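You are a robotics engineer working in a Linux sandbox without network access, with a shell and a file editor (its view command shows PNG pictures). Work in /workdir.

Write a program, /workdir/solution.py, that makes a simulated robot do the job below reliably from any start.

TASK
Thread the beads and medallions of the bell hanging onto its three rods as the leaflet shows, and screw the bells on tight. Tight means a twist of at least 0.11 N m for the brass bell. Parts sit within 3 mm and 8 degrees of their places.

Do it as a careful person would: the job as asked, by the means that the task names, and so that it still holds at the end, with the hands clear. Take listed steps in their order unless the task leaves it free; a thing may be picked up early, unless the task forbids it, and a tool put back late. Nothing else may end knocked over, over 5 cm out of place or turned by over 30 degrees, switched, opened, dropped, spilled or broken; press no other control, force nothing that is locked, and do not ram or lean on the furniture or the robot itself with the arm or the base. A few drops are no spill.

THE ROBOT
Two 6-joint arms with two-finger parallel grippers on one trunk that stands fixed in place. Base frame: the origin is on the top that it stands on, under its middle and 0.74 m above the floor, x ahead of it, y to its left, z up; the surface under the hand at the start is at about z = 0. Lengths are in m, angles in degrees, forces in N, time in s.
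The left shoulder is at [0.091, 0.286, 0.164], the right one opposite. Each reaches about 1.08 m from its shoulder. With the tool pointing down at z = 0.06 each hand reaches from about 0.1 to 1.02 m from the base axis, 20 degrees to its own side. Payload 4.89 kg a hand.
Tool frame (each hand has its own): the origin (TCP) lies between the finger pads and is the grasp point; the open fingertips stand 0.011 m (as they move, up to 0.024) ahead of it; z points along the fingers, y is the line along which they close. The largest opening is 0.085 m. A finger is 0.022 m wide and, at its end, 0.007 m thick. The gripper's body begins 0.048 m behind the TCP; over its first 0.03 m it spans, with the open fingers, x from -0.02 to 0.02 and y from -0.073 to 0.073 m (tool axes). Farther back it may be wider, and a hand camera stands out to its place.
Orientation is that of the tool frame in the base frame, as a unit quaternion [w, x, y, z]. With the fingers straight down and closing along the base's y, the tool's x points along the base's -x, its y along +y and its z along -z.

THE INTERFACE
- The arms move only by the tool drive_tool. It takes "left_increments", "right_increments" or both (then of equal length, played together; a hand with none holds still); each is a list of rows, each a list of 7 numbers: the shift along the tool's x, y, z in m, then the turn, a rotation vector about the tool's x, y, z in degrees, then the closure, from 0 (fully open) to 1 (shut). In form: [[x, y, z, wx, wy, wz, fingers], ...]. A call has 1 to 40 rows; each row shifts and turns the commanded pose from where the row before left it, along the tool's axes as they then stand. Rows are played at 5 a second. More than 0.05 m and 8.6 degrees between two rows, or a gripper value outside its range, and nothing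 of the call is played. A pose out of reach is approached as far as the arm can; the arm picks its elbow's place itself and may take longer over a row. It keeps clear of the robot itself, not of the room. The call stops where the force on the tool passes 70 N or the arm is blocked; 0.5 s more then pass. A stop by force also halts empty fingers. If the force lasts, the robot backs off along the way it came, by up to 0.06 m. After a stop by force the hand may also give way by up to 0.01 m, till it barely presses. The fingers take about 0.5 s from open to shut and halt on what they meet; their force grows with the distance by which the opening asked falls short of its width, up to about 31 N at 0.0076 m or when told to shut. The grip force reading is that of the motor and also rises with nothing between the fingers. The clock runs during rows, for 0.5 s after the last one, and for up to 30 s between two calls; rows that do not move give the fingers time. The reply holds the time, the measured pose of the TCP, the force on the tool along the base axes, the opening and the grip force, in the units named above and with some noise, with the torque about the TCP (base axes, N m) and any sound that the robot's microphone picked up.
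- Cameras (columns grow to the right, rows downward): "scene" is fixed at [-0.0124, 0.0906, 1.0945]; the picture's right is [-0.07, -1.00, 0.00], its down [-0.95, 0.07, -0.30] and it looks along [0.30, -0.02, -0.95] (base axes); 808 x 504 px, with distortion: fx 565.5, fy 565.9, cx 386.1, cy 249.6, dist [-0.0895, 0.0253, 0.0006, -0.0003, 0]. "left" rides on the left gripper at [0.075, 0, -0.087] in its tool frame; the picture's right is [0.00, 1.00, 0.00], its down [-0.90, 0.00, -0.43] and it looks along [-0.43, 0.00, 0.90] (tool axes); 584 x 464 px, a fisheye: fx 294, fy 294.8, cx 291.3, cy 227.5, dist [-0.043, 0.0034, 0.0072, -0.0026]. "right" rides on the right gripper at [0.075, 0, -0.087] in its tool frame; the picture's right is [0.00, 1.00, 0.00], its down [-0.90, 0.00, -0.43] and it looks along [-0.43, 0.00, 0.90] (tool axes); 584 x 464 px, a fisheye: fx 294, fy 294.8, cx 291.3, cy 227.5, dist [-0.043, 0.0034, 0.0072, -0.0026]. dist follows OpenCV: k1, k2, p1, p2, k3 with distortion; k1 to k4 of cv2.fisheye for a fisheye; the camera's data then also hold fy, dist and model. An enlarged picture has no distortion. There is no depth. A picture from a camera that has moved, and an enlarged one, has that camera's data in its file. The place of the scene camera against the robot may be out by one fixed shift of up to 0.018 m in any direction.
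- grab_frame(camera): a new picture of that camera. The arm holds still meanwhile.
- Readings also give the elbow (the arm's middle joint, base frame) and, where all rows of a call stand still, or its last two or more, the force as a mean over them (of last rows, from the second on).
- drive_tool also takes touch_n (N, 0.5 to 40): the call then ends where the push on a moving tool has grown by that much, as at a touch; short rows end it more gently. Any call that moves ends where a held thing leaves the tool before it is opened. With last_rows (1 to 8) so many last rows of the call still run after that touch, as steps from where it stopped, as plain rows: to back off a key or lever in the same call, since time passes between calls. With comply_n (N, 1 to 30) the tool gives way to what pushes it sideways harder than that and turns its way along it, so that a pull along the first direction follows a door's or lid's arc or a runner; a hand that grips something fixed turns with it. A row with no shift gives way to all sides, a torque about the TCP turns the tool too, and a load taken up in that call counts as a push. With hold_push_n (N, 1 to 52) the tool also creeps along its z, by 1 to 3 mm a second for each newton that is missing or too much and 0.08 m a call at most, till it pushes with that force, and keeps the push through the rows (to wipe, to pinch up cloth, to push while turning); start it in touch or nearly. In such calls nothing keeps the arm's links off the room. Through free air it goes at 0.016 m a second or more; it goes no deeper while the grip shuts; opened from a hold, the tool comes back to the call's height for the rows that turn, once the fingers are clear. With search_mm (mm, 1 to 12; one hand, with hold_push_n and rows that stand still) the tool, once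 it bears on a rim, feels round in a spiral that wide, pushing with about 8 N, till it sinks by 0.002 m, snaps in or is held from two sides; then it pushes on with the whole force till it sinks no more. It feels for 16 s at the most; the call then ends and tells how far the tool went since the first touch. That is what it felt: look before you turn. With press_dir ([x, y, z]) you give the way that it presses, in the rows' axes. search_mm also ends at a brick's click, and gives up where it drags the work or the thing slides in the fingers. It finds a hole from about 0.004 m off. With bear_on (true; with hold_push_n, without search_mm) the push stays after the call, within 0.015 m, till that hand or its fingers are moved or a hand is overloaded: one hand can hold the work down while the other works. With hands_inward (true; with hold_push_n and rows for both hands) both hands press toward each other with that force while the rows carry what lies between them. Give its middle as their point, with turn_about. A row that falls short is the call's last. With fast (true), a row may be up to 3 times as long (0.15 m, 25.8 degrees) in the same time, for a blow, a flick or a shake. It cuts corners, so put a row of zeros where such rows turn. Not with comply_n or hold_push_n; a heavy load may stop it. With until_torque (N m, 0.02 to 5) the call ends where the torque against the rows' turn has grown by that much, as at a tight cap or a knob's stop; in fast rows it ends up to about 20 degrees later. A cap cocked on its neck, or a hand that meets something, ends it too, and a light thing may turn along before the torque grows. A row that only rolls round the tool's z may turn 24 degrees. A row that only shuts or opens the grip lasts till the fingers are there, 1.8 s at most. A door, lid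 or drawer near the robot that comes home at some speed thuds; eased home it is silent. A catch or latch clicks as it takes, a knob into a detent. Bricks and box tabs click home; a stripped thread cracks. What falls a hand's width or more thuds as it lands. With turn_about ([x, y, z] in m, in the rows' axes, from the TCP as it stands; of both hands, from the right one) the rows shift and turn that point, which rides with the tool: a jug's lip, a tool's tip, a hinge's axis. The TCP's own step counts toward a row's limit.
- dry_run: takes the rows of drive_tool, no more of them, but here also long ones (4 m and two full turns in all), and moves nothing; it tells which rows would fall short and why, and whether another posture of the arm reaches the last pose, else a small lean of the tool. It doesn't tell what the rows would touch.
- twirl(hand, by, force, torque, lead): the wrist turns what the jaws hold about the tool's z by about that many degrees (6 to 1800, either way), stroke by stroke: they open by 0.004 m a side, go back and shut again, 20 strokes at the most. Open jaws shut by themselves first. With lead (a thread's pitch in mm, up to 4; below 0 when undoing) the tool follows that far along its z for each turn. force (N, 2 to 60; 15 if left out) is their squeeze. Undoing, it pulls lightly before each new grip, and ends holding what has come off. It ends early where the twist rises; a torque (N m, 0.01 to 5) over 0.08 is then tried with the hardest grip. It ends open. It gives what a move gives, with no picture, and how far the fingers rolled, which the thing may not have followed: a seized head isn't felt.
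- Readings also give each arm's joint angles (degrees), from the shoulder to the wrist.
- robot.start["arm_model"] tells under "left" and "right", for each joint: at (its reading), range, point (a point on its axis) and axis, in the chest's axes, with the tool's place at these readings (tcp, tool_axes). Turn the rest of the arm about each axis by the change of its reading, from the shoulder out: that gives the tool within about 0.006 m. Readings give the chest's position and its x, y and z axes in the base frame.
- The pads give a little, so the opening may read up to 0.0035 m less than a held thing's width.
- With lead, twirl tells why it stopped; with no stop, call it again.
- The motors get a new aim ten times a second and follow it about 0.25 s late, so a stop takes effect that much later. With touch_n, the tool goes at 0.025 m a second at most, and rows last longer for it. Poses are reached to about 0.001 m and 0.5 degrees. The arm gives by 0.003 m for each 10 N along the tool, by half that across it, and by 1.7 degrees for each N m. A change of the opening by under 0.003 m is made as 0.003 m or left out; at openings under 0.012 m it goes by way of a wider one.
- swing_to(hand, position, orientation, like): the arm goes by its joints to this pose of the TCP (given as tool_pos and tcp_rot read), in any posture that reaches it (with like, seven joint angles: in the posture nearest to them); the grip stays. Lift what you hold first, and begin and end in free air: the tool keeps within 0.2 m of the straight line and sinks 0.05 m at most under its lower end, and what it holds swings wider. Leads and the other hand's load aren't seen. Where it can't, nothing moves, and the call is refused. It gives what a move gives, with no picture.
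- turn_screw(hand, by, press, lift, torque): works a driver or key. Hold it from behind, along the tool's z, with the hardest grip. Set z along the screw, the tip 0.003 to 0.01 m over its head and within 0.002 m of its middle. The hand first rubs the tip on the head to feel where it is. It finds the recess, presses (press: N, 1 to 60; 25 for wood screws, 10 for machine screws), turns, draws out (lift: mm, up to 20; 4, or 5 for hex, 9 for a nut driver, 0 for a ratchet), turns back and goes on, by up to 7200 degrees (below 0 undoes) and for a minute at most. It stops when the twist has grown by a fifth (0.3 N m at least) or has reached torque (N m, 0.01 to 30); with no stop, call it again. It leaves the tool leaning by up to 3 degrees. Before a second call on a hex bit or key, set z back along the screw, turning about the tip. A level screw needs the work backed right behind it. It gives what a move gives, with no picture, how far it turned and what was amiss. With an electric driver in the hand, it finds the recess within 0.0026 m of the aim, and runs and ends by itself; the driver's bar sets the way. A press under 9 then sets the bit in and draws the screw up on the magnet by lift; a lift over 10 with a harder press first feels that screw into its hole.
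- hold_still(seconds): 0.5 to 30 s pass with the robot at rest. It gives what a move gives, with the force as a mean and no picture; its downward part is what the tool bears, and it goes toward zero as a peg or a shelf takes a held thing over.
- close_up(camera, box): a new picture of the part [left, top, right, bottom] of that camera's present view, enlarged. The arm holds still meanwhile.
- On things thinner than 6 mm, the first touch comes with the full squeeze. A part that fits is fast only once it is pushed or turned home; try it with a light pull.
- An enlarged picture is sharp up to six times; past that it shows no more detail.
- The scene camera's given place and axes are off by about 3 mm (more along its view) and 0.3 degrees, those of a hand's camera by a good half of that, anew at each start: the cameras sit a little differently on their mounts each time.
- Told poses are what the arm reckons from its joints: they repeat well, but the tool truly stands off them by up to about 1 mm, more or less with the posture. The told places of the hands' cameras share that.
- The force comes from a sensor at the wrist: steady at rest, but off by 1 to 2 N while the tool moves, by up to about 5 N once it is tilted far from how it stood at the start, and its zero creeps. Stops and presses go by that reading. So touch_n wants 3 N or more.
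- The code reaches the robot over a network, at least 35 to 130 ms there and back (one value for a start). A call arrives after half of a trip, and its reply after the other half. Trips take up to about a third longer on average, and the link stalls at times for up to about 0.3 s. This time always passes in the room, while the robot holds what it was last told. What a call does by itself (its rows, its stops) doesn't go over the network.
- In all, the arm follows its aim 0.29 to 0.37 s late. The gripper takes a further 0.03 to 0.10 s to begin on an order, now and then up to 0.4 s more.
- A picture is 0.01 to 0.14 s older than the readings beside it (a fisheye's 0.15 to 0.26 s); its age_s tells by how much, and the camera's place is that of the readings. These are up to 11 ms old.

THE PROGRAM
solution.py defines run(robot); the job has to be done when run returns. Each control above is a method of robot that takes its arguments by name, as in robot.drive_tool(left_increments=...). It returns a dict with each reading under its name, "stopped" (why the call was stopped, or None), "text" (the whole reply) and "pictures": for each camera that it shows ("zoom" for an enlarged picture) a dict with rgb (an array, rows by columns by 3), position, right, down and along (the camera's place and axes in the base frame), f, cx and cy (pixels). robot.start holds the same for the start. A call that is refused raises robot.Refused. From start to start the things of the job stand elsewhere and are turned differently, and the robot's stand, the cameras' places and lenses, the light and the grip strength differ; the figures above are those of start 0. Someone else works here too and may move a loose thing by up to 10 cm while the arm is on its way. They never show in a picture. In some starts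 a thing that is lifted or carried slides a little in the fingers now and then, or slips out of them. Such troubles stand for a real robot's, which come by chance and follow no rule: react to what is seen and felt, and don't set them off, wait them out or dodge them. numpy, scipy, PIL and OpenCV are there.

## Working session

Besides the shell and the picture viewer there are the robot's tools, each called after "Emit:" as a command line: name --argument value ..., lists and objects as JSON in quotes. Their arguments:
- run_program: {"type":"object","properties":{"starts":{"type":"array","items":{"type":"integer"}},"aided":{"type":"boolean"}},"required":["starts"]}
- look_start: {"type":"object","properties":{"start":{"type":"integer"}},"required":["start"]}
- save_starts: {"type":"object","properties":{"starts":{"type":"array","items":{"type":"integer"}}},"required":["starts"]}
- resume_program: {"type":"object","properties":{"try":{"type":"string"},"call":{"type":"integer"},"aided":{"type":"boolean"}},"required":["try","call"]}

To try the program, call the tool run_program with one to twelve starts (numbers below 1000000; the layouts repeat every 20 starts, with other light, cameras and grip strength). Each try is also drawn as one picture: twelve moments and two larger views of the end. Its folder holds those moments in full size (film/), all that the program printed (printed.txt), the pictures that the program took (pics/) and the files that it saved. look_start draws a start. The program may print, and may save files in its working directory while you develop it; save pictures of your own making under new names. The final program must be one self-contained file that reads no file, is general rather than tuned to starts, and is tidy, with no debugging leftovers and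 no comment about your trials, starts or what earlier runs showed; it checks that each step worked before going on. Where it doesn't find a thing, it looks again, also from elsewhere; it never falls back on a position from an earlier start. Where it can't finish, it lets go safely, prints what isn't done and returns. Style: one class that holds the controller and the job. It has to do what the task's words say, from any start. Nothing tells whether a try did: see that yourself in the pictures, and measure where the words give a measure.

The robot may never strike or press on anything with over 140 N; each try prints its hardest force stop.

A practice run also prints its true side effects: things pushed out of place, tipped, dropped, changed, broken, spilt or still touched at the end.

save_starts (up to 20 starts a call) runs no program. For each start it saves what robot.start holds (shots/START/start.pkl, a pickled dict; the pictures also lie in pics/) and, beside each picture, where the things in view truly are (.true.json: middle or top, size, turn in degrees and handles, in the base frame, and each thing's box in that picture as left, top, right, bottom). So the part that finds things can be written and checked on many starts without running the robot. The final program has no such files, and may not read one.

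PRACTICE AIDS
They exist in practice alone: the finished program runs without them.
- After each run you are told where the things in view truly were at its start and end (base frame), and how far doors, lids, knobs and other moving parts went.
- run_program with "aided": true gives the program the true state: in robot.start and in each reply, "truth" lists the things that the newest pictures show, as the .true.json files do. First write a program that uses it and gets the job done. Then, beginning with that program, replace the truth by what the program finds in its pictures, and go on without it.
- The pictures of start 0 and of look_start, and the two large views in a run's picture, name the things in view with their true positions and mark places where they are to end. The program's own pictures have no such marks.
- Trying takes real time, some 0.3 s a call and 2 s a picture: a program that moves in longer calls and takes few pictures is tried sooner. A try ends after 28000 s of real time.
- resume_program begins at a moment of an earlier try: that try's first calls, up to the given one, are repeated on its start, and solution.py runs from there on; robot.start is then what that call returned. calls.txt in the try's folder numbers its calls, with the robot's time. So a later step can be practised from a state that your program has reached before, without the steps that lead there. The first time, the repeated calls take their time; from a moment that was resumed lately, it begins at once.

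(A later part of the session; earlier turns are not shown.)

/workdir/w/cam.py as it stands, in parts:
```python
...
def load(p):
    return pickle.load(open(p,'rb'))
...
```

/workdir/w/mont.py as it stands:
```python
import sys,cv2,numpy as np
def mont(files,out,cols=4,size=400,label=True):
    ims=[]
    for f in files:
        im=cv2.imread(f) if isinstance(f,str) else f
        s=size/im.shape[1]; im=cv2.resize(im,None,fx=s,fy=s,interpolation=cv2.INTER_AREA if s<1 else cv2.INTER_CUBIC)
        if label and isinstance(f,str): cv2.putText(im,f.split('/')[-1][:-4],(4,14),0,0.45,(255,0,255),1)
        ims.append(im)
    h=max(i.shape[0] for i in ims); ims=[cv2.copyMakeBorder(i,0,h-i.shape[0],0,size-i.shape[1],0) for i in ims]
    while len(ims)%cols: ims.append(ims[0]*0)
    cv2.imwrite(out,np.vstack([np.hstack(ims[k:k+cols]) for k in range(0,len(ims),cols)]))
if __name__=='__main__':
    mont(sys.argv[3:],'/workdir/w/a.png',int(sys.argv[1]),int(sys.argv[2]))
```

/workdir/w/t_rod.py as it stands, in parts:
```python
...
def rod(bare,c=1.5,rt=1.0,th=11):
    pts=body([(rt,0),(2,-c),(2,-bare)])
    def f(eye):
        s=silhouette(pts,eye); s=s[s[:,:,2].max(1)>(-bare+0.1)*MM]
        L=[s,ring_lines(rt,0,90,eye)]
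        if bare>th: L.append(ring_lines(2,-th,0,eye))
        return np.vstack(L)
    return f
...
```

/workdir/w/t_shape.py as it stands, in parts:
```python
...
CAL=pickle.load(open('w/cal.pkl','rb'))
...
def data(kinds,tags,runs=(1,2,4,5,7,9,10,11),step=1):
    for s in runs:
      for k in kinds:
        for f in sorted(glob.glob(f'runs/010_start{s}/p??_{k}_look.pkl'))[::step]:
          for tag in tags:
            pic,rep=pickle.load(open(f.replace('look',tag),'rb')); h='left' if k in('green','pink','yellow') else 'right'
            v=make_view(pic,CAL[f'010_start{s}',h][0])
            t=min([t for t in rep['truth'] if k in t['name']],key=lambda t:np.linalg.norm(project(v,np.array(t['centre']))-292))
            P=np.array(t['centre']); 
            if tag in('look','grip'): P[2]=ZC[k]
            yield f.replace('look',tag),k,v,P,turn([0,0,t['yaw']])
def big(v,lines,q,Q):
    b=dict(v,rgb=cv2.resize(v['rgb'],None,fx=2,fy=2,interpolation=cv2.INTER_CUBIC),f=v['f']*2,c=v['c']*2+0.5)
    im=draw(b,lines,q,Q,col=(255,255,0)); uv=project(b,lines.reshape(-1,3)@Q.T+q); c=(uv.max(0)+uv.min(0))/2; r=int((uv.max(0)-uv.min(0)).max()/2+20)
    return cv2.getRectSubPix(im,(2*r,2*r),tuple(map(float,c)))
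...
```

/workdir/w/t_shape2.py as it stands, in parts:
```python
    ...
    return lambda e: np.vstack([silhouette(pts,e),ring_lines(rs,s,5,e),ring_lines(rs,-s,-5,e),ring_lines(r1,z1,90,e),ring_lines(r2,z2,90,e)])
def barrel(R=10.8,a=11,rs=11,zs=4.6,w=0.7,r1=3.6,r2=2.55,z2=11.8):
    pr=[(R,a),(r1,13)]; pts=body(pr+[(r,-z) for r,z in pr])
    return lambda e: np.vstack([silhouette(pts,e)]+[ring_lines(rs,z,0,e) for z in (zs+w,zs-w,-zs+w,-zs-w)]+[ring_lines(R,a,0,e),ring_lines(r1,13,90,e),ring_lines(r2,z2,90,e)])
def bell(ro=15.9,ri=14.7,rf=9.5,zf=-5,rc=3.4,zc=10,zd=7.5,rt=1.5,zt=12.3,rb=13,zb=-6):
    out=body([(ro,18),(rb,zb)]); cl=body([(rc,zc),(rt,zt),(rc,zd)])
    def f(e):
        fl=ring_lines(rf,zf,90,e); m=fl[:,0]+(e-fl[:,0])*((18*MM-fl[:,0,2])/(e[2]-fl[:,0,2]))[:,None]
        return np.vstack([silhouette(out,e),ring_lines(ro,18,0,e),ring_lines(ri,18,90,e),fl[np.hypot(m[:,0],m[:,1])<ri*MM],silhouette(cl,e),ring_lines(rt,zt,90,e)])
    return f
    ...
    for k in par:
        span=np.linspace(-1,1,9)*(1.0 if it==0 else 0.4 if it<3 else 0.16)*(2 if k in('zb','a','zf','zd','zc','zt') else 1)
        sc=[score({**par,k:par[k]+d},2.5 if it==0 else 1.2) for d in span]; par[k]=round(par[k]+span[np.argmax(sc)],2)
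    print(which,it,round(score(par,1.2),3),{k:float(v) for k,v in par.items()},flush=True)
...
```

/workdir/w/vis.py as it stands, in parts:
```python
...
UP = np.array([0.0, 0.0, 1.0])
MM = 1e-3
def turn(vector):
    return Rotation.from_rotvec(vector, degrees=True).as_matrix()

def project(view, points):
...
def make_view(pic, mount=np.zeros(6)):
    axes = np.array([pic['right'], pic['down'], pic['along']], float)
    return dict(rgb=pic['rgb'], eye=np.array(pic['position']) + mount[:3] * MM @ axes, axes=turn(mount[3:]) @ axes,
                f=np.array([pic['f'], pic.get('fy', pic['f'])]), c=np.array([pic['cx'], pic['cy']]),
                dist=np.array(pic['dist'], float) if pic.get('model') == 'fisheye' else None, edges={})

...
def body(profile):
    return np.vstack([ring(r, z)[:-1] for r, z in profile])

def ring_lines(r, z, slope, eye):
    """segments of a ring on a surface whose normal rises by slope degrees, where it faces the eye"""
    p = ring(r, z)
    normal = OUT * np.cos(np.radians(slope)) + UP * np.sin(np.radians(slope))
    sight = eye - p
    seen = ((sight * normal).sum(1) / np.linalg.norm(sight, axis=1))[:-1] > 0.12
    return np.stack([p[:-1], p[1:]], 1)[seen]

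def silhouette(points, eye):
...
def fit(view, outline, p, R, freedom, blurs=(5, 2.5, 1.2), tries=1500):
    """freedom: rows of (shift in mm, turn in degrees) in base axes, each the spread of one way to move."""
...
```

View /workdir/w/a.png

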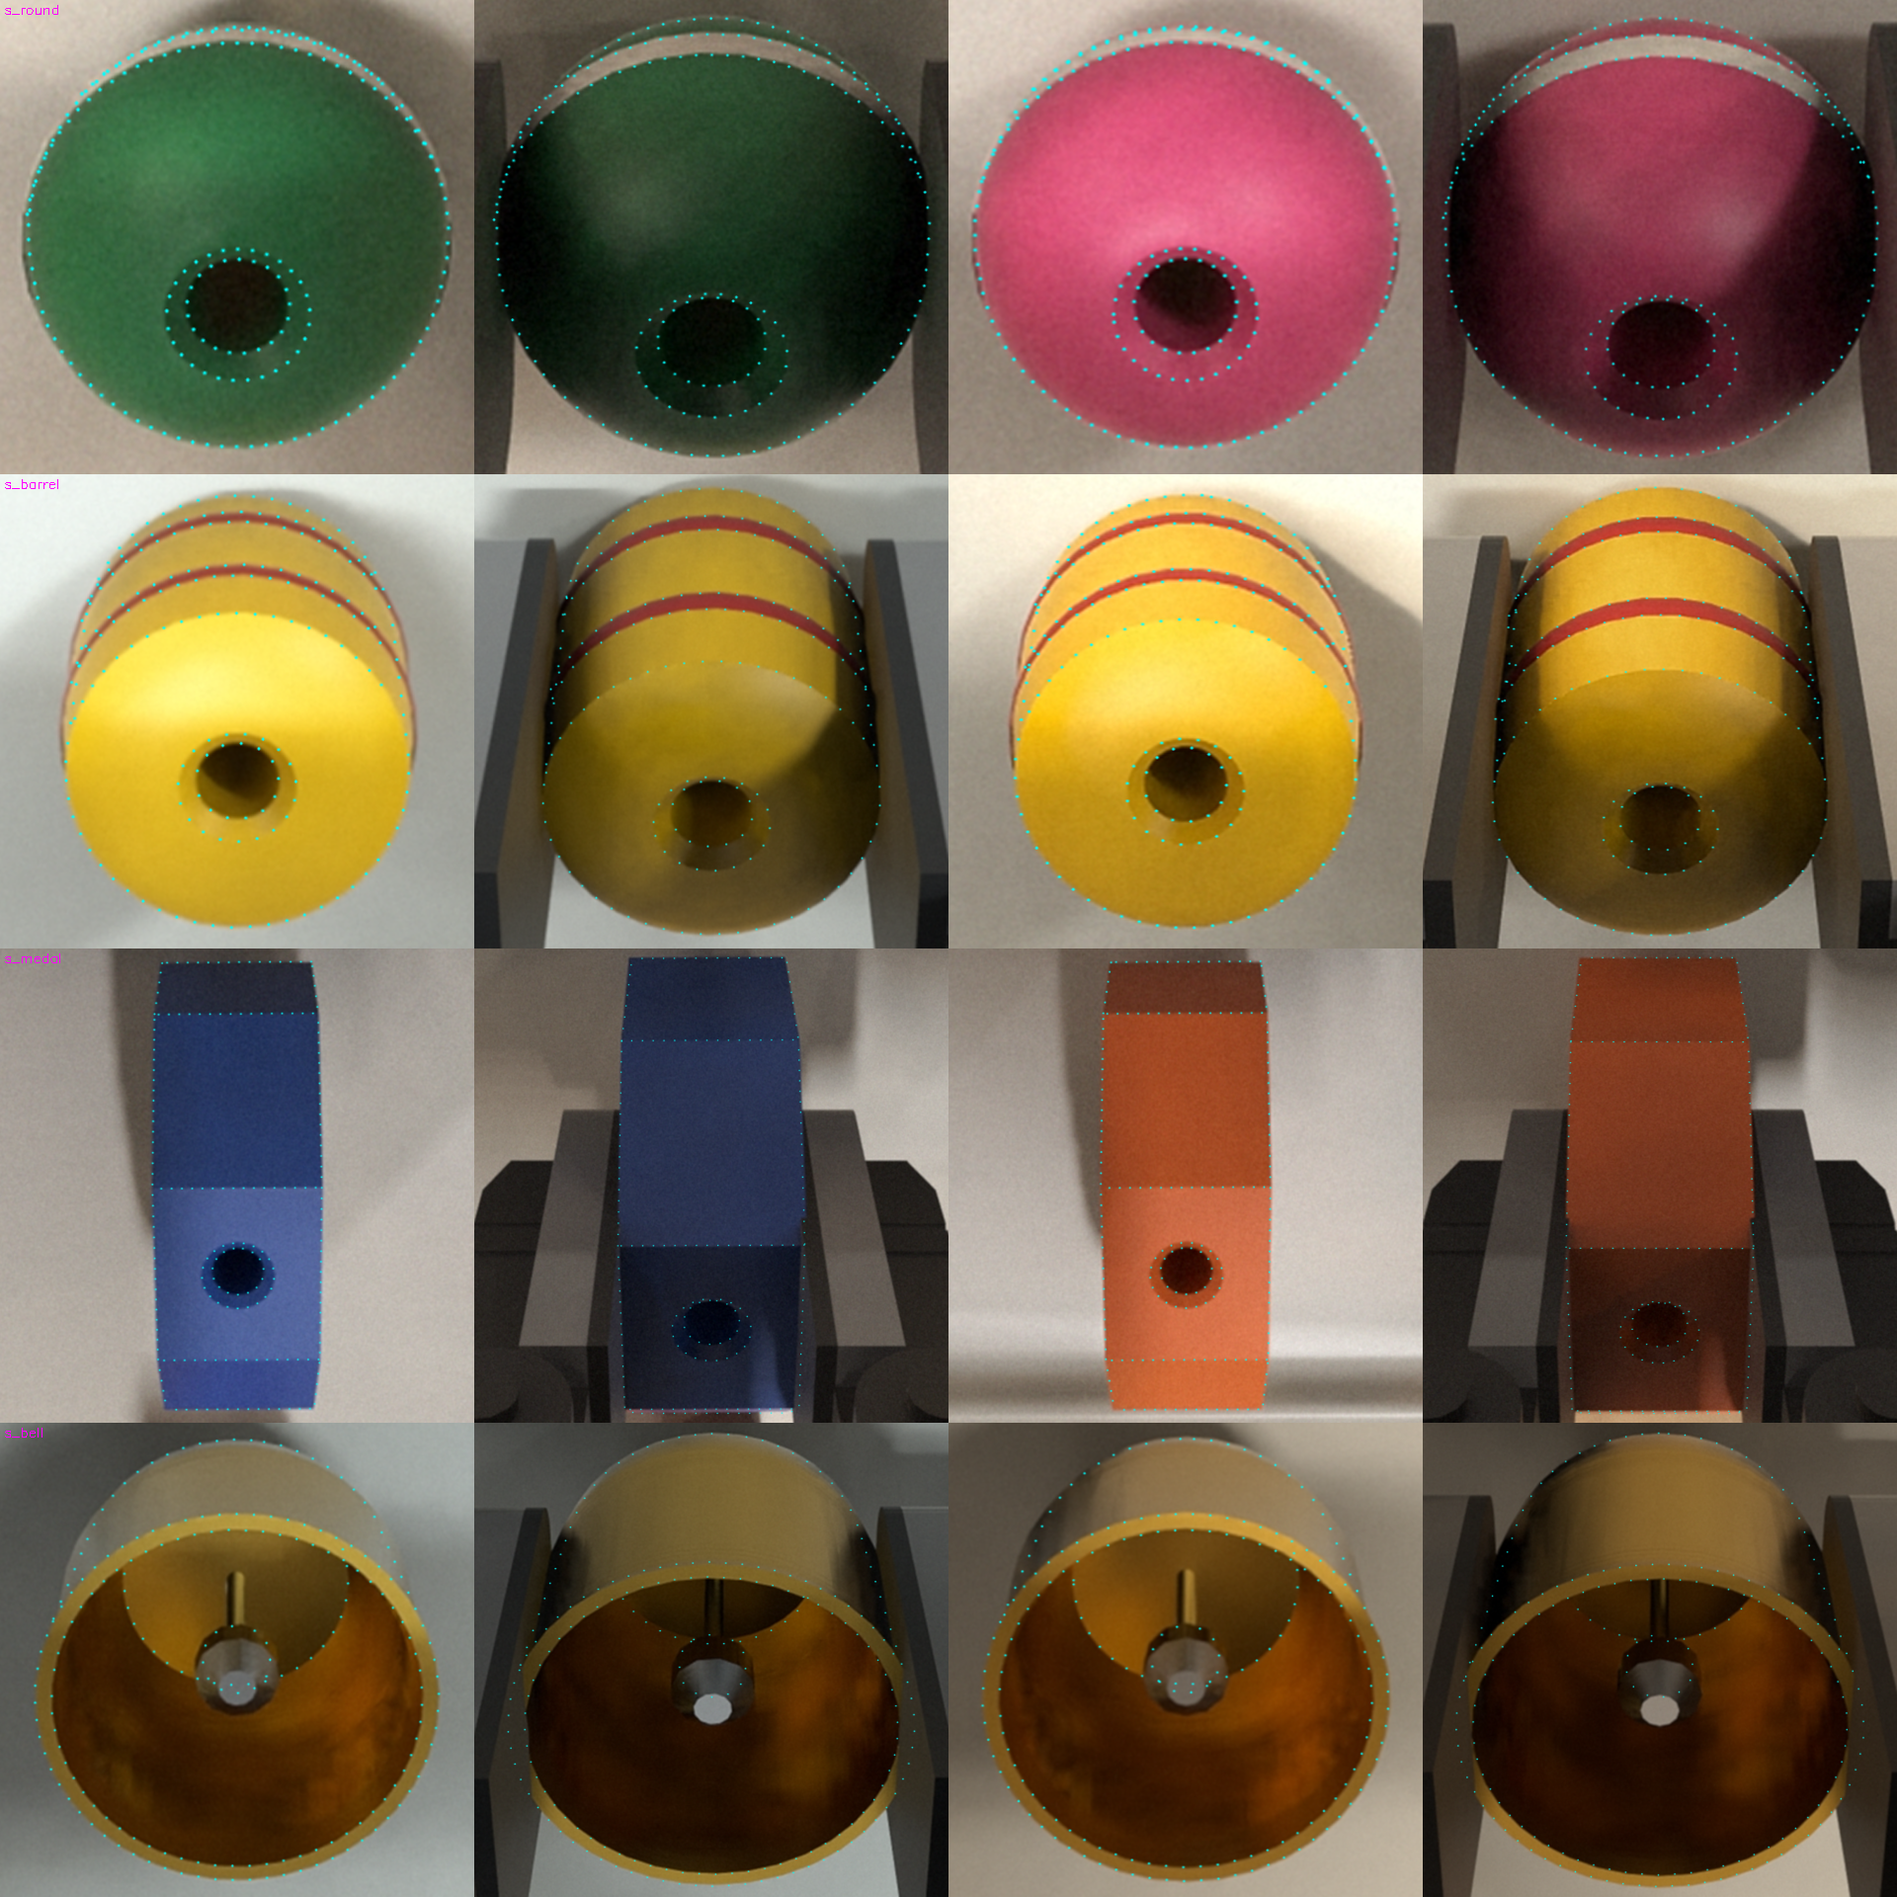

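```bash
cd /workdir && python3 - <<'E'
s=open('w/t_shape2.py').read()
s=s.replace("def bell(ro=15.9,ri=14.7,rf=9.5,zf=-5,rc=3.4,zc=10,zd=7.5,rt=1.5,zt=12.3,rb=13,zb=-6):\n    out=body([(ro,18),(rb,zb)])","def bell(ro=15.7,ri=14.4,zi=18,rf=9.8,zf=-6.9,rc=3.2,zc=12.5,zd=10,rt=1.4,zt=15,rb=13.5,zb=-5.6,rm=14.7):\n    out=body([(ro,18),(rb,zb),(rm,0)])").replace("ring_lines(ri,18,90,e)","ring_lines(ri,zi,90,e)")
s=s.replace("def barrel(R=10.8,a=11,rs=11,zs=4.6,w=0.7,r1=3.6,r2=2.55,z2=11.8):\n    pr=[(R,a),(r1,13)]","def barrel(R=10.45,a=11,rs=11,zs=5,w=1,r1=3.55,r2=2.5,z2=12,rm=10.8):\n    pr=[(R,a),(r1,13),(rm,5)]")
s=s.replace("(1.0 if it==0 else 0.4 if it<3 else 0.16)","(0.4 if it<3 else 0.16)").replace("2.5 if it==0 else 1.2","1.2")
open('w/t_shape2.py','w').write(s)
E
(OMP_NUM_THREADS=1 python3 w/t_shape2.py barrel) & (OMP_NUM_THREADS=1 python3 w/t_shape2.py bell); wait; python3 w/mont.py 1 1920 w/s_{barrel,bell}.png
```

```text
barrel 0 0.781 {'R': 10.45, 'a': 11.0, 'rs': 11.0, 'zs': 5.0, 'w': 0.9, 'r1': 3.55, 'r2': 2.5, 'z2': 12.0, 'rm': 11.0}
bell 0 0.741 {'ro': 15.7, 'ri': 14.4, 'zi': 18.0, 'rf': 9.9, 'zf': -7.1, 'rc': 3.4, 'zc': 12.9, 'zd': 10.2, 'rt': 1.5, 'zt': 15.2, 'rb': 13.6, 'zb': -5.4, 'rm': 14.8}
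barrel 1 0.781 {'R': 10.45, 'a': 11.0, 'rs': 11.0, 'zs': 5.0, 'w': 0.9, 'r1': 3.55, 'r2': 2.5, 'z2': 12.0, 'rm': 11.0}
bell 1 0.742 {'ro': 15.7, 'ri': 14.4, 'zi': 18.0, 'rf': 9.9, 'zf': -7.3, 'rc': 3.4, 'zc': 12.9, 'zd': 10.2, 'rt': 1.5, 'zt': 15.2, 'rb': 13.6, 'zb': -5.4, 'rm': 14.8}
barrel 2 0.781 {'R': 10.45, 'a': 11.0, 'rs': 11.0, 'zs': 5.0, 'w': 0.9, 'r1': 3.55, 'r2': 2.5, 'z2': 12.0, 'rm': 11.0}
barrel 3 0.782 {'R': 10.45, 'a': 10.92, 'rs': 11.0, 'zs': 4.96, 'w': 0.94, 'r1': 3.51, 'r2': 2.5, 'z2': 12.0, 'rm': 11.0}
bell 2 0.742 {'ro': 15.7, 'ri': 14.4, 'zi': 18.0, 'rf': 10.0, 'zf': -7.3, 'rc': 3.4, 'zc': 12.9, 'zd': 10.2, 'rt': 1.5, 'zt': 15.2, 'rb': 13.6, 'zb': -5.6, 'rm': 14.8}
barrel 4 0.782 {'R': 10.45, 'a': 10.92, 'rs': 11.0, 'zs': 4.96, 'w': 0.94, 'r1': 3.51, 'r2': 2.5, 'z2': 12.0, 'rm': 11.0}
bell 3 0.744 {'ro': 15.66, 'ri': 14.44, 'zi': 18.0, 'rf': 10.0, 'zf': -7.38, 'rc': 3.4, 'zc': 12.9, 'zd': 10.2, 'rt': 1.5, 'zt': 15.12, 'rb': 13.56, 'zb': -5.6, 'rm': 14.8}
bell 4 0.744 {'ro': 15.66, 'ri': 14.44, 'zi': 18.0, 'rf': 9.96, 'zf': -7.38, 'rc': 3.4, 'zc': 12.9, 'zd': 10.2, 'rt': 1.5, 'zt': 15.12, 'rb': 13.56, 'zb': -5.6, 'rm': 14.8}
```

View /workdir/w/a.png

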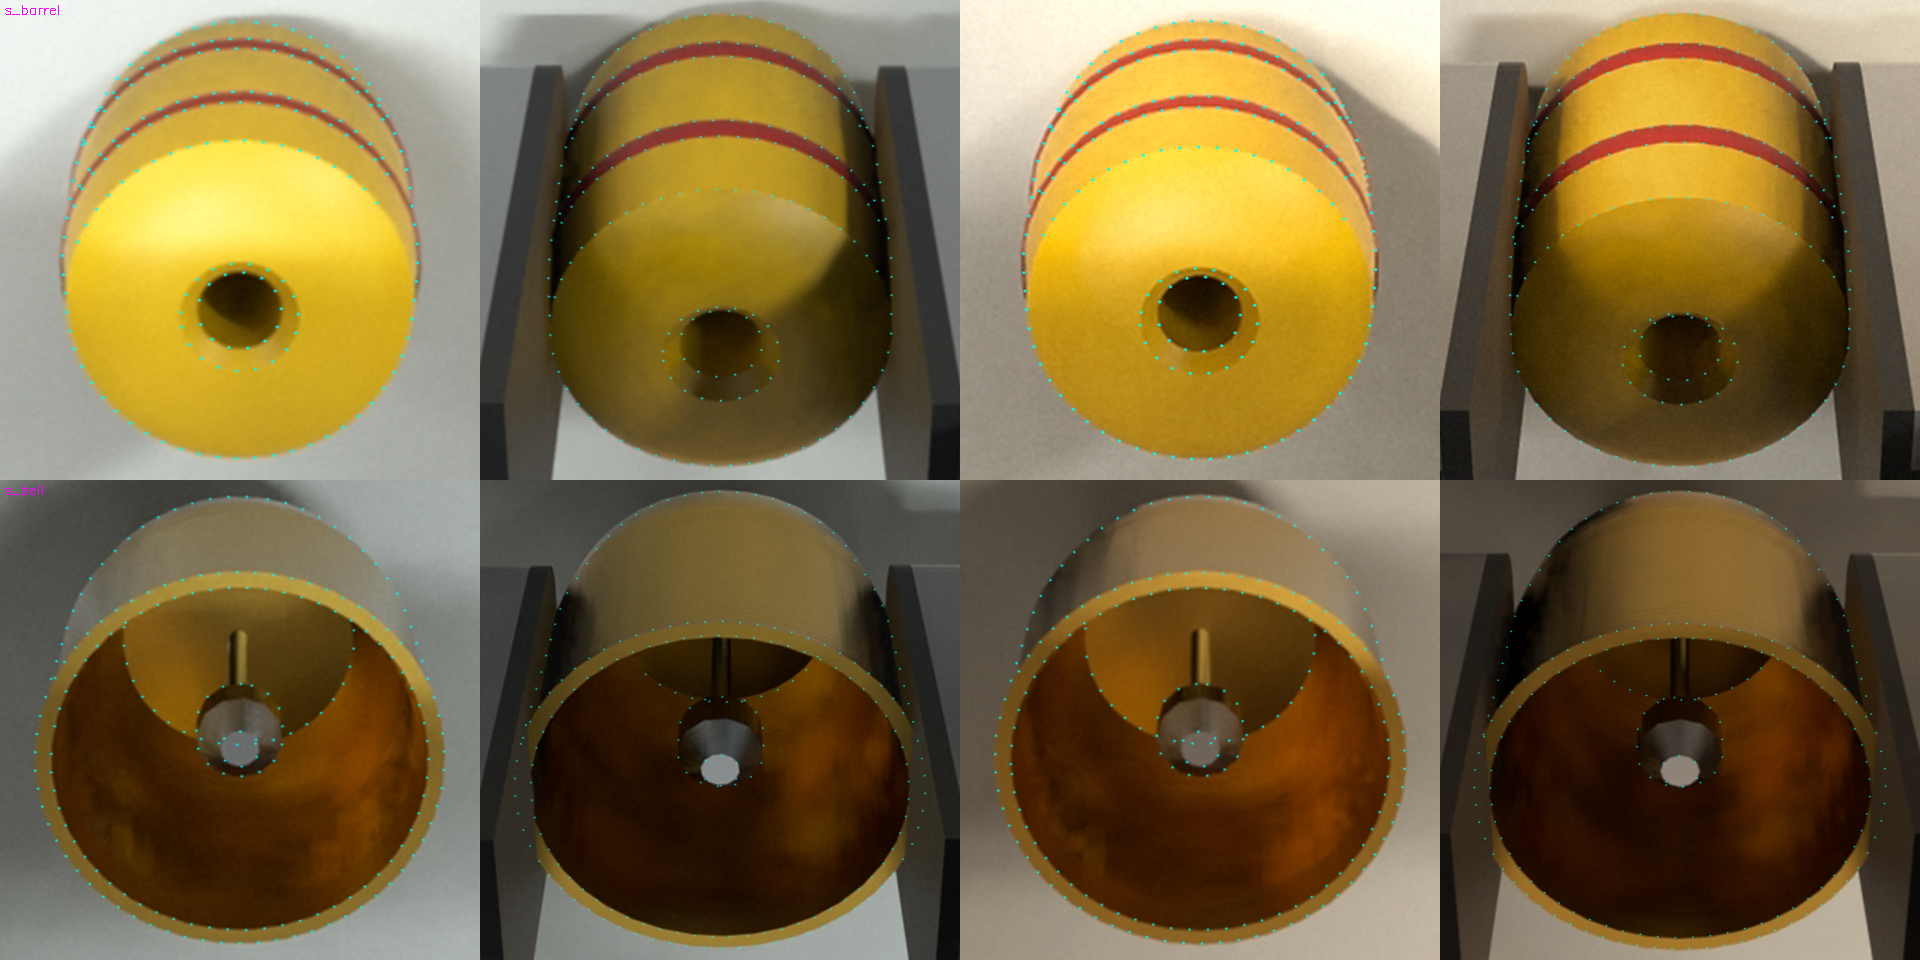

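```bash
cd /workdir && cat > w/shapes.py <<'E'
from vis import *
def bore(z, eye):
    return [ring_lines(3.5, s * z, s * 90, eye) for s in (1, -1)] + [ring_lines(2.5, s * (z - 1), s * 90, eye) for s in (1, -1)]
ROUND = body((10.9 * np.cos(a), 10.8 * np.sin(a)) for a in np.linspace(-1.19, 1.19, 13))
def round_outline(eye):
    return np.vstack([silhouette(ROUND, eye), ring_lines(11, 1, 5, eye), ring_lines(11, -1, -5, eye), *bore(10.05, eye)])
BARREL = body([(3.5, -13), (10.45, -11), (11, -5), (11, 5), (10.45, 11), (3.5, 13)])
def barrel_outline(eye):
    return np.vstack([silhouette(BARREL, eye), *(ring_lines(11, z, 0, eye) for z in (-5.9, -4, 4, 5.9)), ring_lines(10.45, 11, 0, eye), *bore(13, eye)])
OCT = np.radians(22.5 + 45 * np.arange(9))
OCTAGON = np.c_[np.cos(OCT), 0 * OCT, np.sin(OCT)] * 21.9 * MM / np.cos(np.pi / 8)
def medallion_outline(eye):
    a, b, y = OCTAGON[:-1], OCTAGON[1:], np.array([0, 7.9 * MM, 0])
    side = ((eye - (a + b) / 2) * (a + b)).sum(1) > 0
    rims = [np.stack([a + s * y, b + s * y], 1)[side | (s * eye[1] > y[1])] for s in (1, -1)]
    return np.vstack([np.stack([a - y, a + y], 1)[side | np.roll(side, 1)], *rims, *bore(21.9, eye)])
BELL = body([(15.66, 18), (14.8, 0), (13.56, -5.6)])
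CLAPPER = body([(1.5, 15.1), (3.4, 12.9), (3.4, 10.2)])
def bell_outline(eye):
    inside = np.vstack([ring_lines(10, -7.4, 90, eye), silhouette(CLAPPER, eye), ring_lines(1.5, 15.1, 90, eye)])
    a = inside[:, 0]
    mouth = a + (eye - a) * ((18 * MM - a[:, 2]) / (eye[2] - a[:, 2]))[:, None]
    seen = (np.hypot(mouth[:, 0], mouth[:, 1]) < 14.4 * MM) & (eye[2] > 18 * MM)
    return np.vstack([silhouette(BELL, eye), ring_lines(15.66, 18, 0, eye), ring_lines(14.44, 18, 90, eye), inside[seen]])
OUTLINE={'green':round_outline,'pink':round_outline,'yellow':barrel_outline,'blue':medallion_outline,'orange':medallion_outline,'brass':bell_outline}
HALF={'green':0.01,'pink':0.01,'yellow':0.013,'blue':0.022,'orange':0.022,'brass':0.018}
E
cat > w/t_held.py <<'E'
import sys; sys.path.insert(0,'w')
from t_shape import *
from shapes import *
from t_rod import rod
rng=np.random.default_rng(1)
def toolR(v):
    a=v['axes']; s,c=0.431,0.902
    return np.c_[-c*a[1]-s*a[2],a[0],-s*a[1]+c*a[2]]
ims=[]
for k in sys.argv[1:]:
  E=[];TT=[]
  for f,k,v,P,R in data([k],['grip']):
    o=OUTLINE[k]; med=k in('blue','orange')
    q,Q,sc=fit(v,o,P,R,np.diag([1.5,1.5,0,0,0,1.5])[[0,1,5] if med else [0,1]])
    s=int(f.split('start')[1].split('/')[0]); h='left' if k in('green','pink','yellow') else 'right'; m,tips=CAL[f'010_start{s}',h]
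    pic,rep=pickle.load(open(f.replace('grip','held'),'rb')); w=make_view(pic,m)
    X=w['axes'].T@v['axes']; q2=w['eye']+X@(q-v['eye']); Q2=X@Q
    T=toolR(w)
    fr=np.array([[*T[:,0]*1.5,0,0,0],[*T[:,1]*0.4,0,0,0],[0,0,4,0,0,0],[0,0,0,*T[:,1]*3],[0,0,0,*T[:,0]*0.5]])
    pert=np.array([*rng.normal(0,0.5,2)*[1,0.3],rng.uniform(-1,7)])*MM
    t=time.time();q3,Q3,sc3=fit(w,o,q2+pert,turn(T[:,1]*rng.normal(0,2))@Q2,fr,tries=3000);t=time.time()-t
    d=((q3-Q3[:,2]*HALF[k])-(q2-Q2[:,2]*HALF[k]))/MM; a=Rotation.from_matrix(Q3@Q2.T).as_rotvec(degrees=True)@T[:,1]
    xh=np.cross(T[:,1],-UP)
    e=[d@xh,d@T[:,1],d[2],a,sc,sc3]; 
    if abs(e[0])>0.7 or abs(e[2])>1.2: print(f,np.array(e)); ims.append(big(w,o((w['eye']-q3)@Q3),q3,Q3))
    else: E.append(e)
    n=int(f.split('/p')[1][:2]); j=(n-1)%3
    if not med:
        pic,rep=pickle.load(open(f.replace('grip','tip'),'rb')); w=make_view(pic,m)
        b,_,sc=fit(w,rod({0:20,2:20,3:5}[(n-1)//3],1.6,0.92,10.4),tips[j],np.eye(3),np.diag([1,1,0,0,0,0])[:2])
        TT.append([*(b-tips[j])[:2]/MM,sc])
  print(k,len(E),'mean',np.mean(E,0),'sd',np.std(E,0),'min',np.min(E,0),round(t,2))
  if TT: print('   tip mean',np.mean(TT,0),'sd',np.std(TT,0),'min',np.min(TT,0),'max',np.max(TT,0))
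if ims: mont(ims,f'w/h_{sys.argv[1]}.png',4,400)
E
rm -f w/h_*; (OMP_NUM_THREADS=1 python3 w/t_held.py green yellow pink) & (OMP_NUM_THREADS=1 python3 w/t_held.py blue orange brass); wait; ls w/h_*
```

```text
runs/010_start11/p04_blue_grip.pkl [ 0.01  0.09 -6.44  0.26  0.71  0.66]
blue 15 mean [-0.01  0.03 -0.16  0.12  0.71  0.72] sd [0.23 0.08 0.2  0.24 0.01 0.01] min [-0.4  -0.1  -0.54 -0.14  0.68  0.69] 0.13
runs/010_start2/p05_orange_grip.pkl [-0.37 -0.04 -6.01 -0.15  0.7   0.69]
orange 7 mean [-0.03 -0.04 -0.18  0.12  0.68  0.68] sd [0.2  0.12 0.2  0.25 0.01 0.02] min [-0.29 -0.3  -0.45 -0.17  0.66  0.66] 0.12
brass 24 mean [-0.   -0.01  0.05  0.02  0.7   0.74] sd [0.24 0.2  0.3  0.23 0.04 0.02] min [-0.59 -0.4  -0.56 -0.65  0.59  0.7 ] 0.13
   tip mean [-1.05  0.12  0.59] sd [1.31 0.6  0.12] min [-3.07 -1.43  0.27] max [3.06 1.59 0.74]
runs/010_start2/p01_green_grip.pkl [0.85 0.01 1.   0.59 0.75 0.84]
green 15 mean [ 0.11  0.02  0.26 -0.2   0.79  0.83] sd [0.28 0.03 0.3  0.58 0.01 0.01] min [-0.34 -0.02 -0.2  -0.92  0.76  0.81] 0.13
   tip mean [-0.06 -0.02  0.72] sd [0.26 0.24 0.03] min [-0.6  -0.36  0.67] max [0.51 0.45 0.78]
yellow 24 mean [-0.03  0.01 -0.06  0.09  0.78  0.78] sd [0.25 0.04 0.36 0.14 0.01 0.01] min [-0.38 -0.08 -0.58 -0.1   0.76  0.77] 0.13
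   tip mean [-0.03 -0.05  0.71] sd [0.4  0.26 0.03] min [-0.93 -0.86  0.64] max [0.83 0.42 0.75]
runs/010_start7/p08_pink_grip.pkl [ 0.7  -0.01  0.91  0.56  0.75  0.82]
pink 7 mean [0.25 0.05 0.19 0.57 0.76 0.81] sd [0.2  0.03 0.31 0.24 0.01 0.01] min [-0.   -0.01 -0.17  0.01  0.74  0.8 ] 0.12
   tip mean [-0.05 -0.06  0.68] sd [0.32 0.22 0.02] min [-0.52 -0.36  0.65] max [0.34 0.25 0.72]
w/h_blue.png
w/h_green.png
```

```bash
cd /workdir && cat > w/t_col.py <<'E'
import sys,glob,pickle,json; sys.path.insert(0,'w')
from vis import *
from collections import defaultdict
np.set_printoptions(precision=1,suppress=True,linewidth=200)
S=defaultdict(list)
def add(key,v,P,r=2):
    u=project(v,np.array(P)); 
    if not(10<u[0]<574 and 10<u[1]<300): return
    x,y=np.int32(u); c=np.median(v['rgb'][y-r:y+r+1,x-r:x+r+1].reshape(-1,3),0)
    S[key].append(cv2.cvtColor(np.float32(c/255)[None,None],cv2.COLOR_RGB2HSV)[0,0]*[1,100,100])
for f in glob.glob('runs/0*/survey_?.pkl'):
    pic,rep=pickle.load(open(f,'rb')); v=make_view(pic)
    for t in rep['truth']:
        k=t['name'].split()[0]; c=np.array(t['centre'])
        if np.linalg.norm(c[:2]-v['eye'][:2])>0.22: continue
        if k in('green','pink','yellow'): 
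            for d in ([.007,0,.008],[-.007,0,.008]): add(k,v,c+d,1)
        elif k in('blue','orange'):
            for d in (1,-1): add(k,v,c+[0,0.014*d,0.017],1)
        elif k=='brass':
            for d in ([.011,0,.018],[-.011,0,.018],[0,.011,.018],[0,-.011,.018],[0.005,0,.018]): add(k,v,c+d,1)
        elif 'tray' in t['name']:
            for d in ([0,.033,0],[0.07,0.08,0],[-.07,-.08,0]): add('tray',v,c+d)
            for d in ([.13,0,0],[-.11,0,0],[0,.16*np.sign(c[1]),0]): add('wood',v,c+d)
    for t in rep['truth']:
        if t['name']=='hanger bar':
            for d in (.1,-.1,0.04,-0.04): add('bar',v,[t['centre'][0]-0.008,t['centre'][1]+d,0.039],1)
for k,a in S.items():
    a=np.array(a); 
    if k in('bar','pink'): a[:,0]=(a[:,0]+180)%360-180
    print(k,len(a),*[np.percentile(a[:,i],[0,5,50,95,100]) for i in range(3)])
E
python3 w/t_col.py; python3 w/mont.py 8 240 shots/*/pics/000_left.png shots/*/pics/000_right.png
```

```text
green 40 [ 68.6  83.9 134.9 143.5 146.9] [ 6.1 11.7 48.2 55.9 57.7] [31.8 34.  47.6 64.1 72.5]
yellow 60 [40.7 42.  45.3 51.2 55.4] [41.3 48.1 74.5 85.6 88.2] [ 59.2  71.   92.2 100.  100. ]
pink 20 [-22.3 -22.  -13.3   2.2   6. ] [ 6.3 24.5 54.4 60.4 61.8] [46.3 51.9 71.6 95.8 97.3]
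tray 60 [ 20.   28.6  40.9 121.2 166.7] [ 1.7  2.7 10.9 21.1 24.1] [ 31.   43.9  76.9  95.8 100. ]
wood 57 [27.6 29.  32.9 37.1 46.2] [25.5 30.3 41.2 49.2 52. ] [38.4 48.5 67.5 87.5 96.9]
bar 80 [ 0.   1.3  3.7 16.5 30.2] [40.8 55.2 69.9 76.3 79. ] [ 56.9  61.2  75.7  96.1 100. ]
blue 40 [  8.2 219.7 222.6 225.4 237.8] [19.3 47.7 65.2 70.6 73.6] [32.5 36.  46.3 56.9 63.9]
orange 20 [17.2 17.4 19.5 21.  21.1] [73.8 75.4 78.5 84.5 84.6] [64.3 65.4 74.3 88.6 96.1]
brass 150 [23.5 27.9 34.6 58.  90. ] [  1.6  14.4  89.  100.  100. ] [ 15.3  21.   33.9  98.9 100. ]
```

View /workdir/w/a.png

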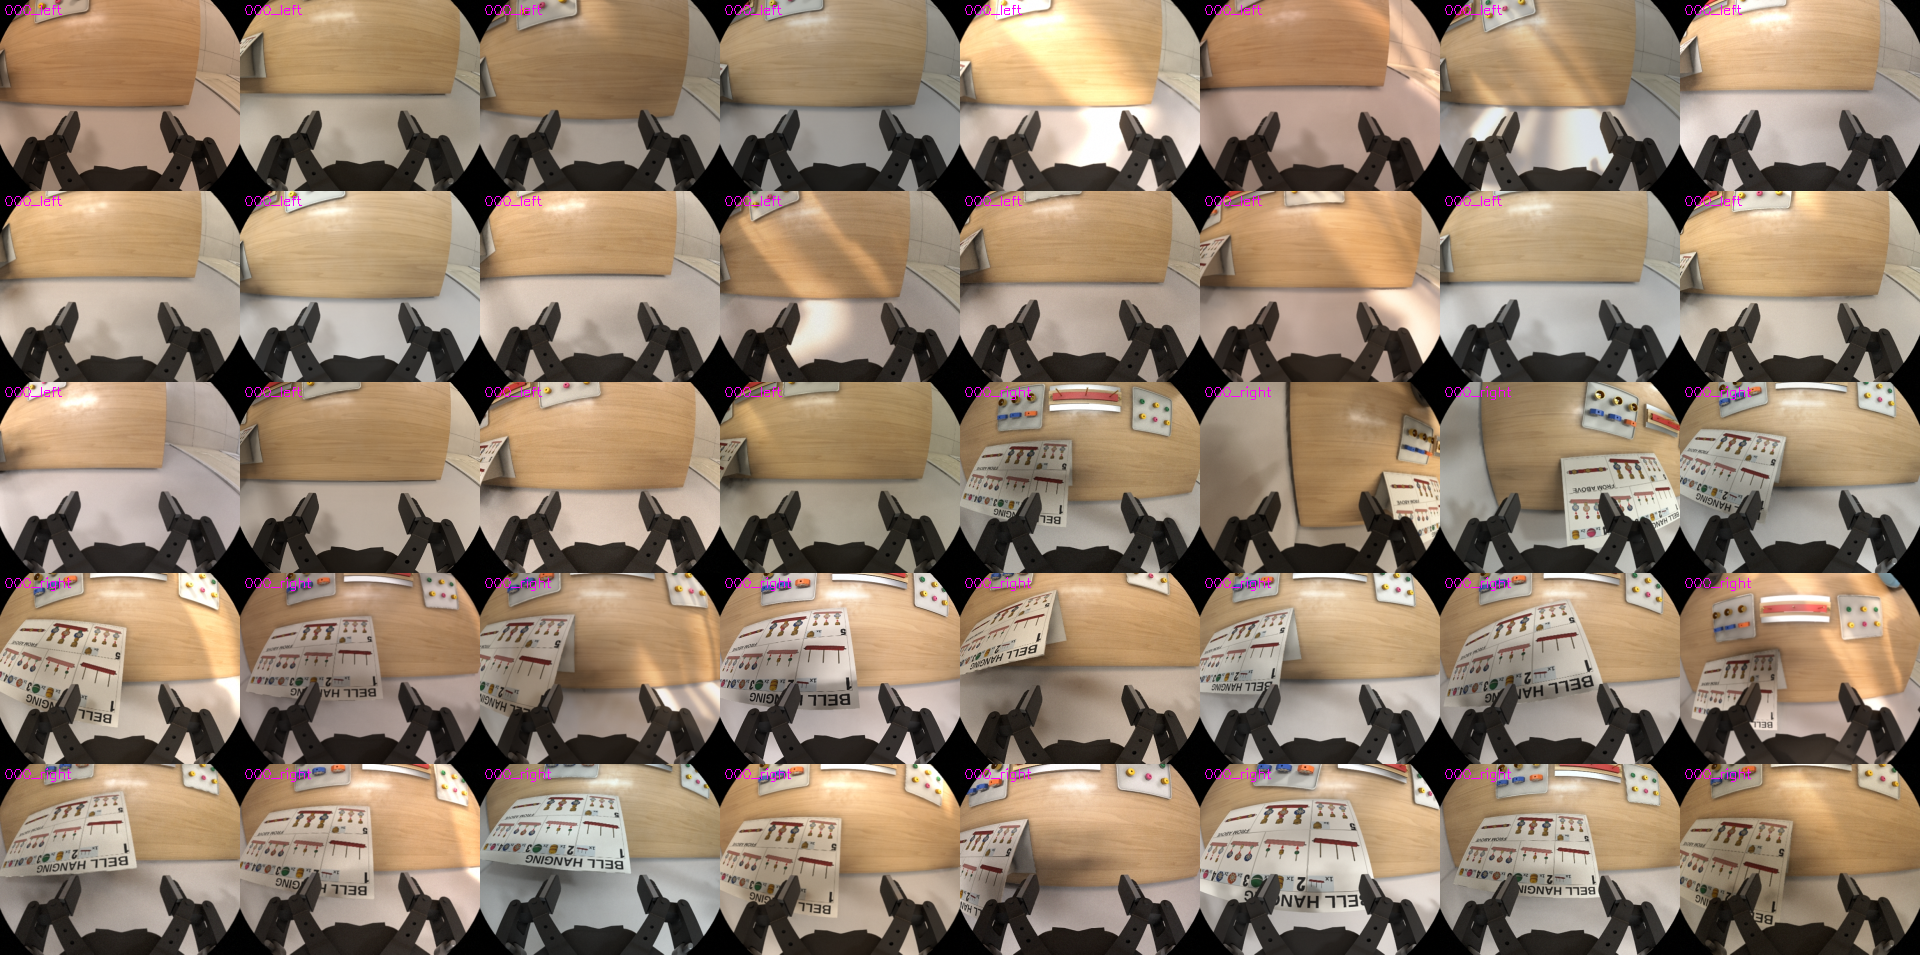

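```bash
cd /workdir && cat > w/t_find.py <<'E'
import sys,glob,pickle; sys.path.insert(0,'w')
from shapes import *; from mont import mont
np.set_printoptions(precision=2,suppress=True,linewidth=200)
WOOD=np.array([1,0.815,0.59])
COL={'green':(135,45,.25),'pink':(340,17,.33),'yellow':(47,11,.55),'blue':(222,30,.35),'orange':(19,8,.62),'brass':(37,15,.62),'red':(3,10,.5)}
SIZE={'green':.011,'pink':.011,'yellow':.012,'blue':.016,'orange':.016,'brass':.016}
def hsv(rgb): return cv2.cvtColor(np.float32(rgb)/255,cv2.COLOR_RGB2HSV)
def balance(rgb):
    h,s,v=cv2.split(hsv(rgb)); m=np.median(rgb[(h>15)&(h<55)&(s>.25)&(s<.65)&(v>.3)&(v<.97)],0)
    g=WOOD/m; return g/g[1]
def mask(rgb,k):
    h,s,v=cv2.split(hsv(rgb)); c,w,sm=COL[k]
    return np.float32((abs((h-c+180)%360-180)<w)&(s>sm)&(v>0.08))
def overhead(view,z,reach=0.3,step=0.002):
    a=np.arange(-reach,reach,step); X,Y=np.meshgrid(view['eye'][0]+a,view['eye'][1]+a,indexing='ij')
    P=np.dstack([X,Y,0*X+z]); return cv2.remap(view['rgb'],np.float32(project(view,P)),None,cv2.INTER_LINEAR),P
def cands(view,k,g):
    im,P=overhead(view,0.012+HALF[k]); m=mask(im*g,k); r=SIZE[k]/0.002
    s=cv2.GaussianBlur(m,(0,0),r*.6)-cv2.GaussianBlur(m,(0,0),r*1.8)
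    pk=(s==cv2.dilate(s,np.ones((13,13))))&(s>0.15)
    o=np.argsort(-s[pk]); return P[pk][o],s[pk][o]
if __name__=='__main__':
  ims=[]
  for f in sorted(glob.glob('runs/0*/survey_?.pkl')):
    pic,rep=pickle.load(open(f,'rb')); v=make_view(pic); g=balance(v['rgb']); out=f'{f[5:]} g{g}'
    for k in SIZE:
        P,s=cands(v,k,g); T=np.array([t['centre'] for t in rep['truth'] if k in t['name']]+[[9,9,9]]); near=np.linalg.norm(T[:,:2]-v['eye'][:2],axis=1)<0.26
        d=np.linalg.norm(P[:,None,:2]-T[None,:,:2],axis=2) if len(P) else np.zeros((0,len(T)))
        good=d.min(1)<0.015
        miss=sum(near&~(d<0.015).any(0))
        if len(P) or miss: out+=f"\n   {k} hit {s[good]} err {np.round(d.min(1)[good]*1e3)} false {s[~good]} {'MISS' if miss else ''}"
    print(out)
    im,_=overhead(v,0.039); ims.append(np.hstack([np.uint8(np.clip(im*g,0,255))[:,:,::-1],np.uint8(np.dstack([mask(im*g,k) for k in('brass','yellow','red')])*255)]))
  mont(ims,'w/a.png',3,600)
E
python3 w/t_find.py
```

```text
009_start3/survey_l.pkl g[0.94 1.   1.06]
   green hit [0.56 0.55] err [3. 5.] false [] 
   pink hit [0.56] err [3.] false [] 
   yellow hit [0.38 0.26 0.25] err [3. 4. 4.] false [] 
   orange hit [] err [] false [0.16] 
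   brass hit [] err [] false [0.18 0.17] 
009_start3/survey_r.pkl g[0.97 1.   0.97]
   green hit [] err [] false [0.22 0.17] 
   pink hit [] err [] false [0.19] 
   yellow hit [] err [] false [0.53 0.52 0.5  0.49 0.34 0.26 0.22 0.2  0.18 0.18 0.17] 
   blue hit [0.44 0.44] err [1. 3.] false [] 
   orange hit [0.39] err [3.] false [0.23 0.16] 
   brass hit [0.48 0.48 0.23] err [5. 3. 5.] false [0.3  0.28 0.28 0.24 0.21] 
009_start6/survey_l.pkl g[1.   1.   0.97]
   green hit [0.56 0.56 0.55] err [8. 6. 4.] false [] 
   pink hit [0.58] err [5.] false [] 
   yellow hit [0.59 0.56 0.55] err [5. 4. 3.] false [] 
   orange hit [] err [] false [0.18 0.18 0.15] 
   brass hit [] err [] false [0.42 0.35 0.29] 
009_start6/survey_r.pkl g[0.98 1.   0.95]
   green hit [] err [] false [0.21 0.21] 
   pink hit [] err [] false [0.33] 
   yellow hit [] err [] false [0.42 0.42 0.4  0.35 0.31 0.22 0.21 0.19] 
   blue hit [0.42 0.4 ] err [0. 1.] false [] 
   orange hit [0.3] err [13.] false [0.18 0.15] 
   brass hit [0.36 0.34 0.24] err [2. 9. 9.] false [0.26 0.25 0.2  0.16] 
010_start1/survey_l.pkl g[1.   1.   1.04]
   green hit [0.55 0.54] err [2. 4.] false [] 
   pink hit [0.58] err [3.] false [] 
   yellow hit [0.57 0.55 0.54] err [2. 3. 2.] false [] 
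   orange hit [] err [] false [0.22] 
   brass hit [] err [] false [0.4  0.34 0.33] 
010_start1/survey_r.pkl g[0.97 1.   1.06]
   green hit [] err [] false [0.19 0.17] 
   pink hit [] err [] false [0.24] 
   yellow hit [] err [] false [0.41 0.35 0.34 0.31 0.26 0.2  0.17] 
   blue hit [0.47 0.44] err [2. 3.] false [] 
   orange hit [0.47] err [1.] false [0.2  0.18 0.17] 
   brass hit [0.54 0.51 0.5 ] err [3. 6. 4.] false [0.24 0.22 0.21] 
010_start10/survey_l.pkl g[0.99 1.   1.03]
   green hit [0.57 0.55] err [11.  5.] false [] 
   pink hit [0.58] err [9.] false [] 
   yellow hit [0.6  0.57 0.56] err [11.  5.  7.] false [0.17] 
   orange hit [] err [] false [0.24 0.19] 
   brass hit [] err [] false [0.45 0.4  0.3 ] 
010_start10/survey_r.pkl g[1.02 1.   0.98]
   green hit [] err [] false [0.19] 
   pink hit [] err [] false [0.31] 
   yellow hit [] err [] false [0.52 0.35 0.34 0.34 0.3  0.18 0.16] 
   blue hit [0.45 0.45] err [2. 2.] false [] 
   orange hit [0.42] err [3.] false [0.22] 
   brass hit [0.5  0.29 0.18] err [ 1. 10.  8.] false [0.23 0.22] 
010_start11/survey_l.pkl g[1.05 1.   0.95]
   green hit [0.57 0.56 0.56] err [2. 6. 4.] false [] 
   pink hit [0.58] err [4.] false [] 
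   yellow hit [0.59 0.57 0.57] err [4. 3. 2.] false [] 
   orange hit [] err [] false [0.19 0.18] 
   brass hit [] err [] false [0.43 0.38 0.38] 
010_start11/survey_r.pkl g[1.05 1.   0.96]
   green hit [] err [] false [0.18 0.18] 
   yellow hit [] err [] false [0.43 0.39 0.35 0.2 ] 
   blue hit [0.47 0.46] err [3. 3.] false [0.16] 
   orange hit [0.41] err [3.] false [0.18 0.17] 
   brass hit [0.52 0.39 0.19] err [ 2.  4. 10.] false [0.21 0.2 ] 
010_start2/survey_l.pkl g[0.97 1.   1.  ]
   green hit [0.57 0.55] err [7. 3.] false [] 
   pink hit [0.58] err [5.] false [] 
   yellow hit [0.56 0.54 0.54] err [5. 4. 5.] false [] 
   orange hit [] err [] false [0.19 0.16] 
   brass hit [] err [] false [0.42 0.35 0.29] 
010_start2/survey_r.pkl g[0.98 1.   0.99]
   green hit [] err [] false [0.17 0.16] 
   pink hit [] err [] false [0.29 0.29] 
   yellow hit [] err [] false [0.52 0.44 0.44 0.42 0.42 0.42 0.33 0.27 0.23 0.18] 
   blue hit [0.44 0.42] err [1. 2.] false [] 
   orange hit [0.25] err [11.] false [0.21 0.19 0.17] 
   brass hit [0.49 0.34 0.2 ] err [ 4.  1. 10.] false [0.24 0.22 0.2  0.2 ] 
010_start4/survey_l.pkl g[1.06 1.   0.95]
   green hit [0.55 0.54] err [5. 4.] false [] 
   pink hit [0.58] err [7.] false [] 
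   yellow hit [0.59 0.56 0.53] err [5. 4. 5.] false [] 
   orange hit [] err [] false [0.21] 
   brass hit [] err [] false [0.4  0.33 0.33] 
010_start4/survey_r.pkl g[1.07 1.   0.94]
   green hit [] err [] false [0.24] 
   pink hit [] err [] false [0.46] 
   yellow hit [] err [] false [0.4  0.29 0.28 0.27 0.27 0.23 0.18 0.17] 
   blue hit [0.46 0.46] err [3. 4.] false [] 
   orange hit [0.47] err [3.] false [0.2  0.19 0.18] 
   brass hit [0.51 0.5  0.24] err [5. 4. 6.] false [0.29 0.21 0.16] 
010_start5/survey_l.pkl g[1.02 1.   1.03]
   green hit [0.58 0.55] err [7. 5.] false [] 
   pink hit [0.6] err [5.] false [] 
   yellow hit [0.59 0.55 0.33] err [6. 4. 4.] false [] 
   orange hit [] err [] false [0.19] 
   brass hit [] err [] false [0.44 0.37] 
010_start5/survey_r.pkl g[0.97 1.   1.06]
   green hit [] err [] false [0.22 0.21] 
   yellow hit [] err [] false [0.44 0.41 0.36 0.24] 
   blue hit [0.45 0.45] err [0. 2.] false [] 
   orange hit [0.4] err [3.] false [0.18 0.18 0.16] 
   brass hit [0.53 0.41 0.17] err [ 5.  3. 12.] false [0.23] 
010_start7/survey_l.pkl g[0.97 1.   1.04]
   green hit [0.57 0.57] err [6. 3.] false [] 
   pink hit [0.59] err [5.] false [] 
   yellow hit [0.58 0.57 0.55] err [6. 7. 5.] false [] 
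   orange hit [] err [] false [0.16] 
   brass hit [] err [] false [0.42 0.41 0.34] 
010_start7/survey_r.pkl g[1.02 1.   0.97]
   green hit [] err [] false [0.19 0.19] 
   pink hit [] err [] false [0.33 0.15] 
   yellow hit [] err [] false [0.51 0.5  0.48 0.27 0.27 0.25 0.23 0.21 0.2 ] 
   blue hit [0.46 0.45] err [2. 4.] false [] 
   orange hit [0.48] err [3.] false [0.21 0.16 0.16 0.15] 
   brass hit [0.53 0.51 0.45] err [6. 5. 1.] false [0.26 0.22] 
010_start9/survey_l.pkl g[1.01 1.   1.08]
   green hit [0.56 0.53] err [4. 2.] false [] 
   pink hit [0.6] err [4.] false [] 
   yellow hit [0.57 0.56 0.54] err [4. 3. 2.] false [0.16] 
   orange hit [] err [] false [0.18 0.16] 
   brass hit [] err [] false [0.43 0.39 0.36] 
010_start9/survey_r.pkl g[0.97 1.   1.07]
   green hit [] err [] false [0.19 0.17] 
   yellow hit [] err [] false [0.47 0.42 0.36] 
   blue hit [0.46 0.44] err [2. 3.] false [] 
   orange hit [0.43] err [2.] false [0.22 0.19 0.15] 
   brass hit [0.5  0.39 0.19] err [5. 2. 8.] false [0.23 0.21 0.17] 
```

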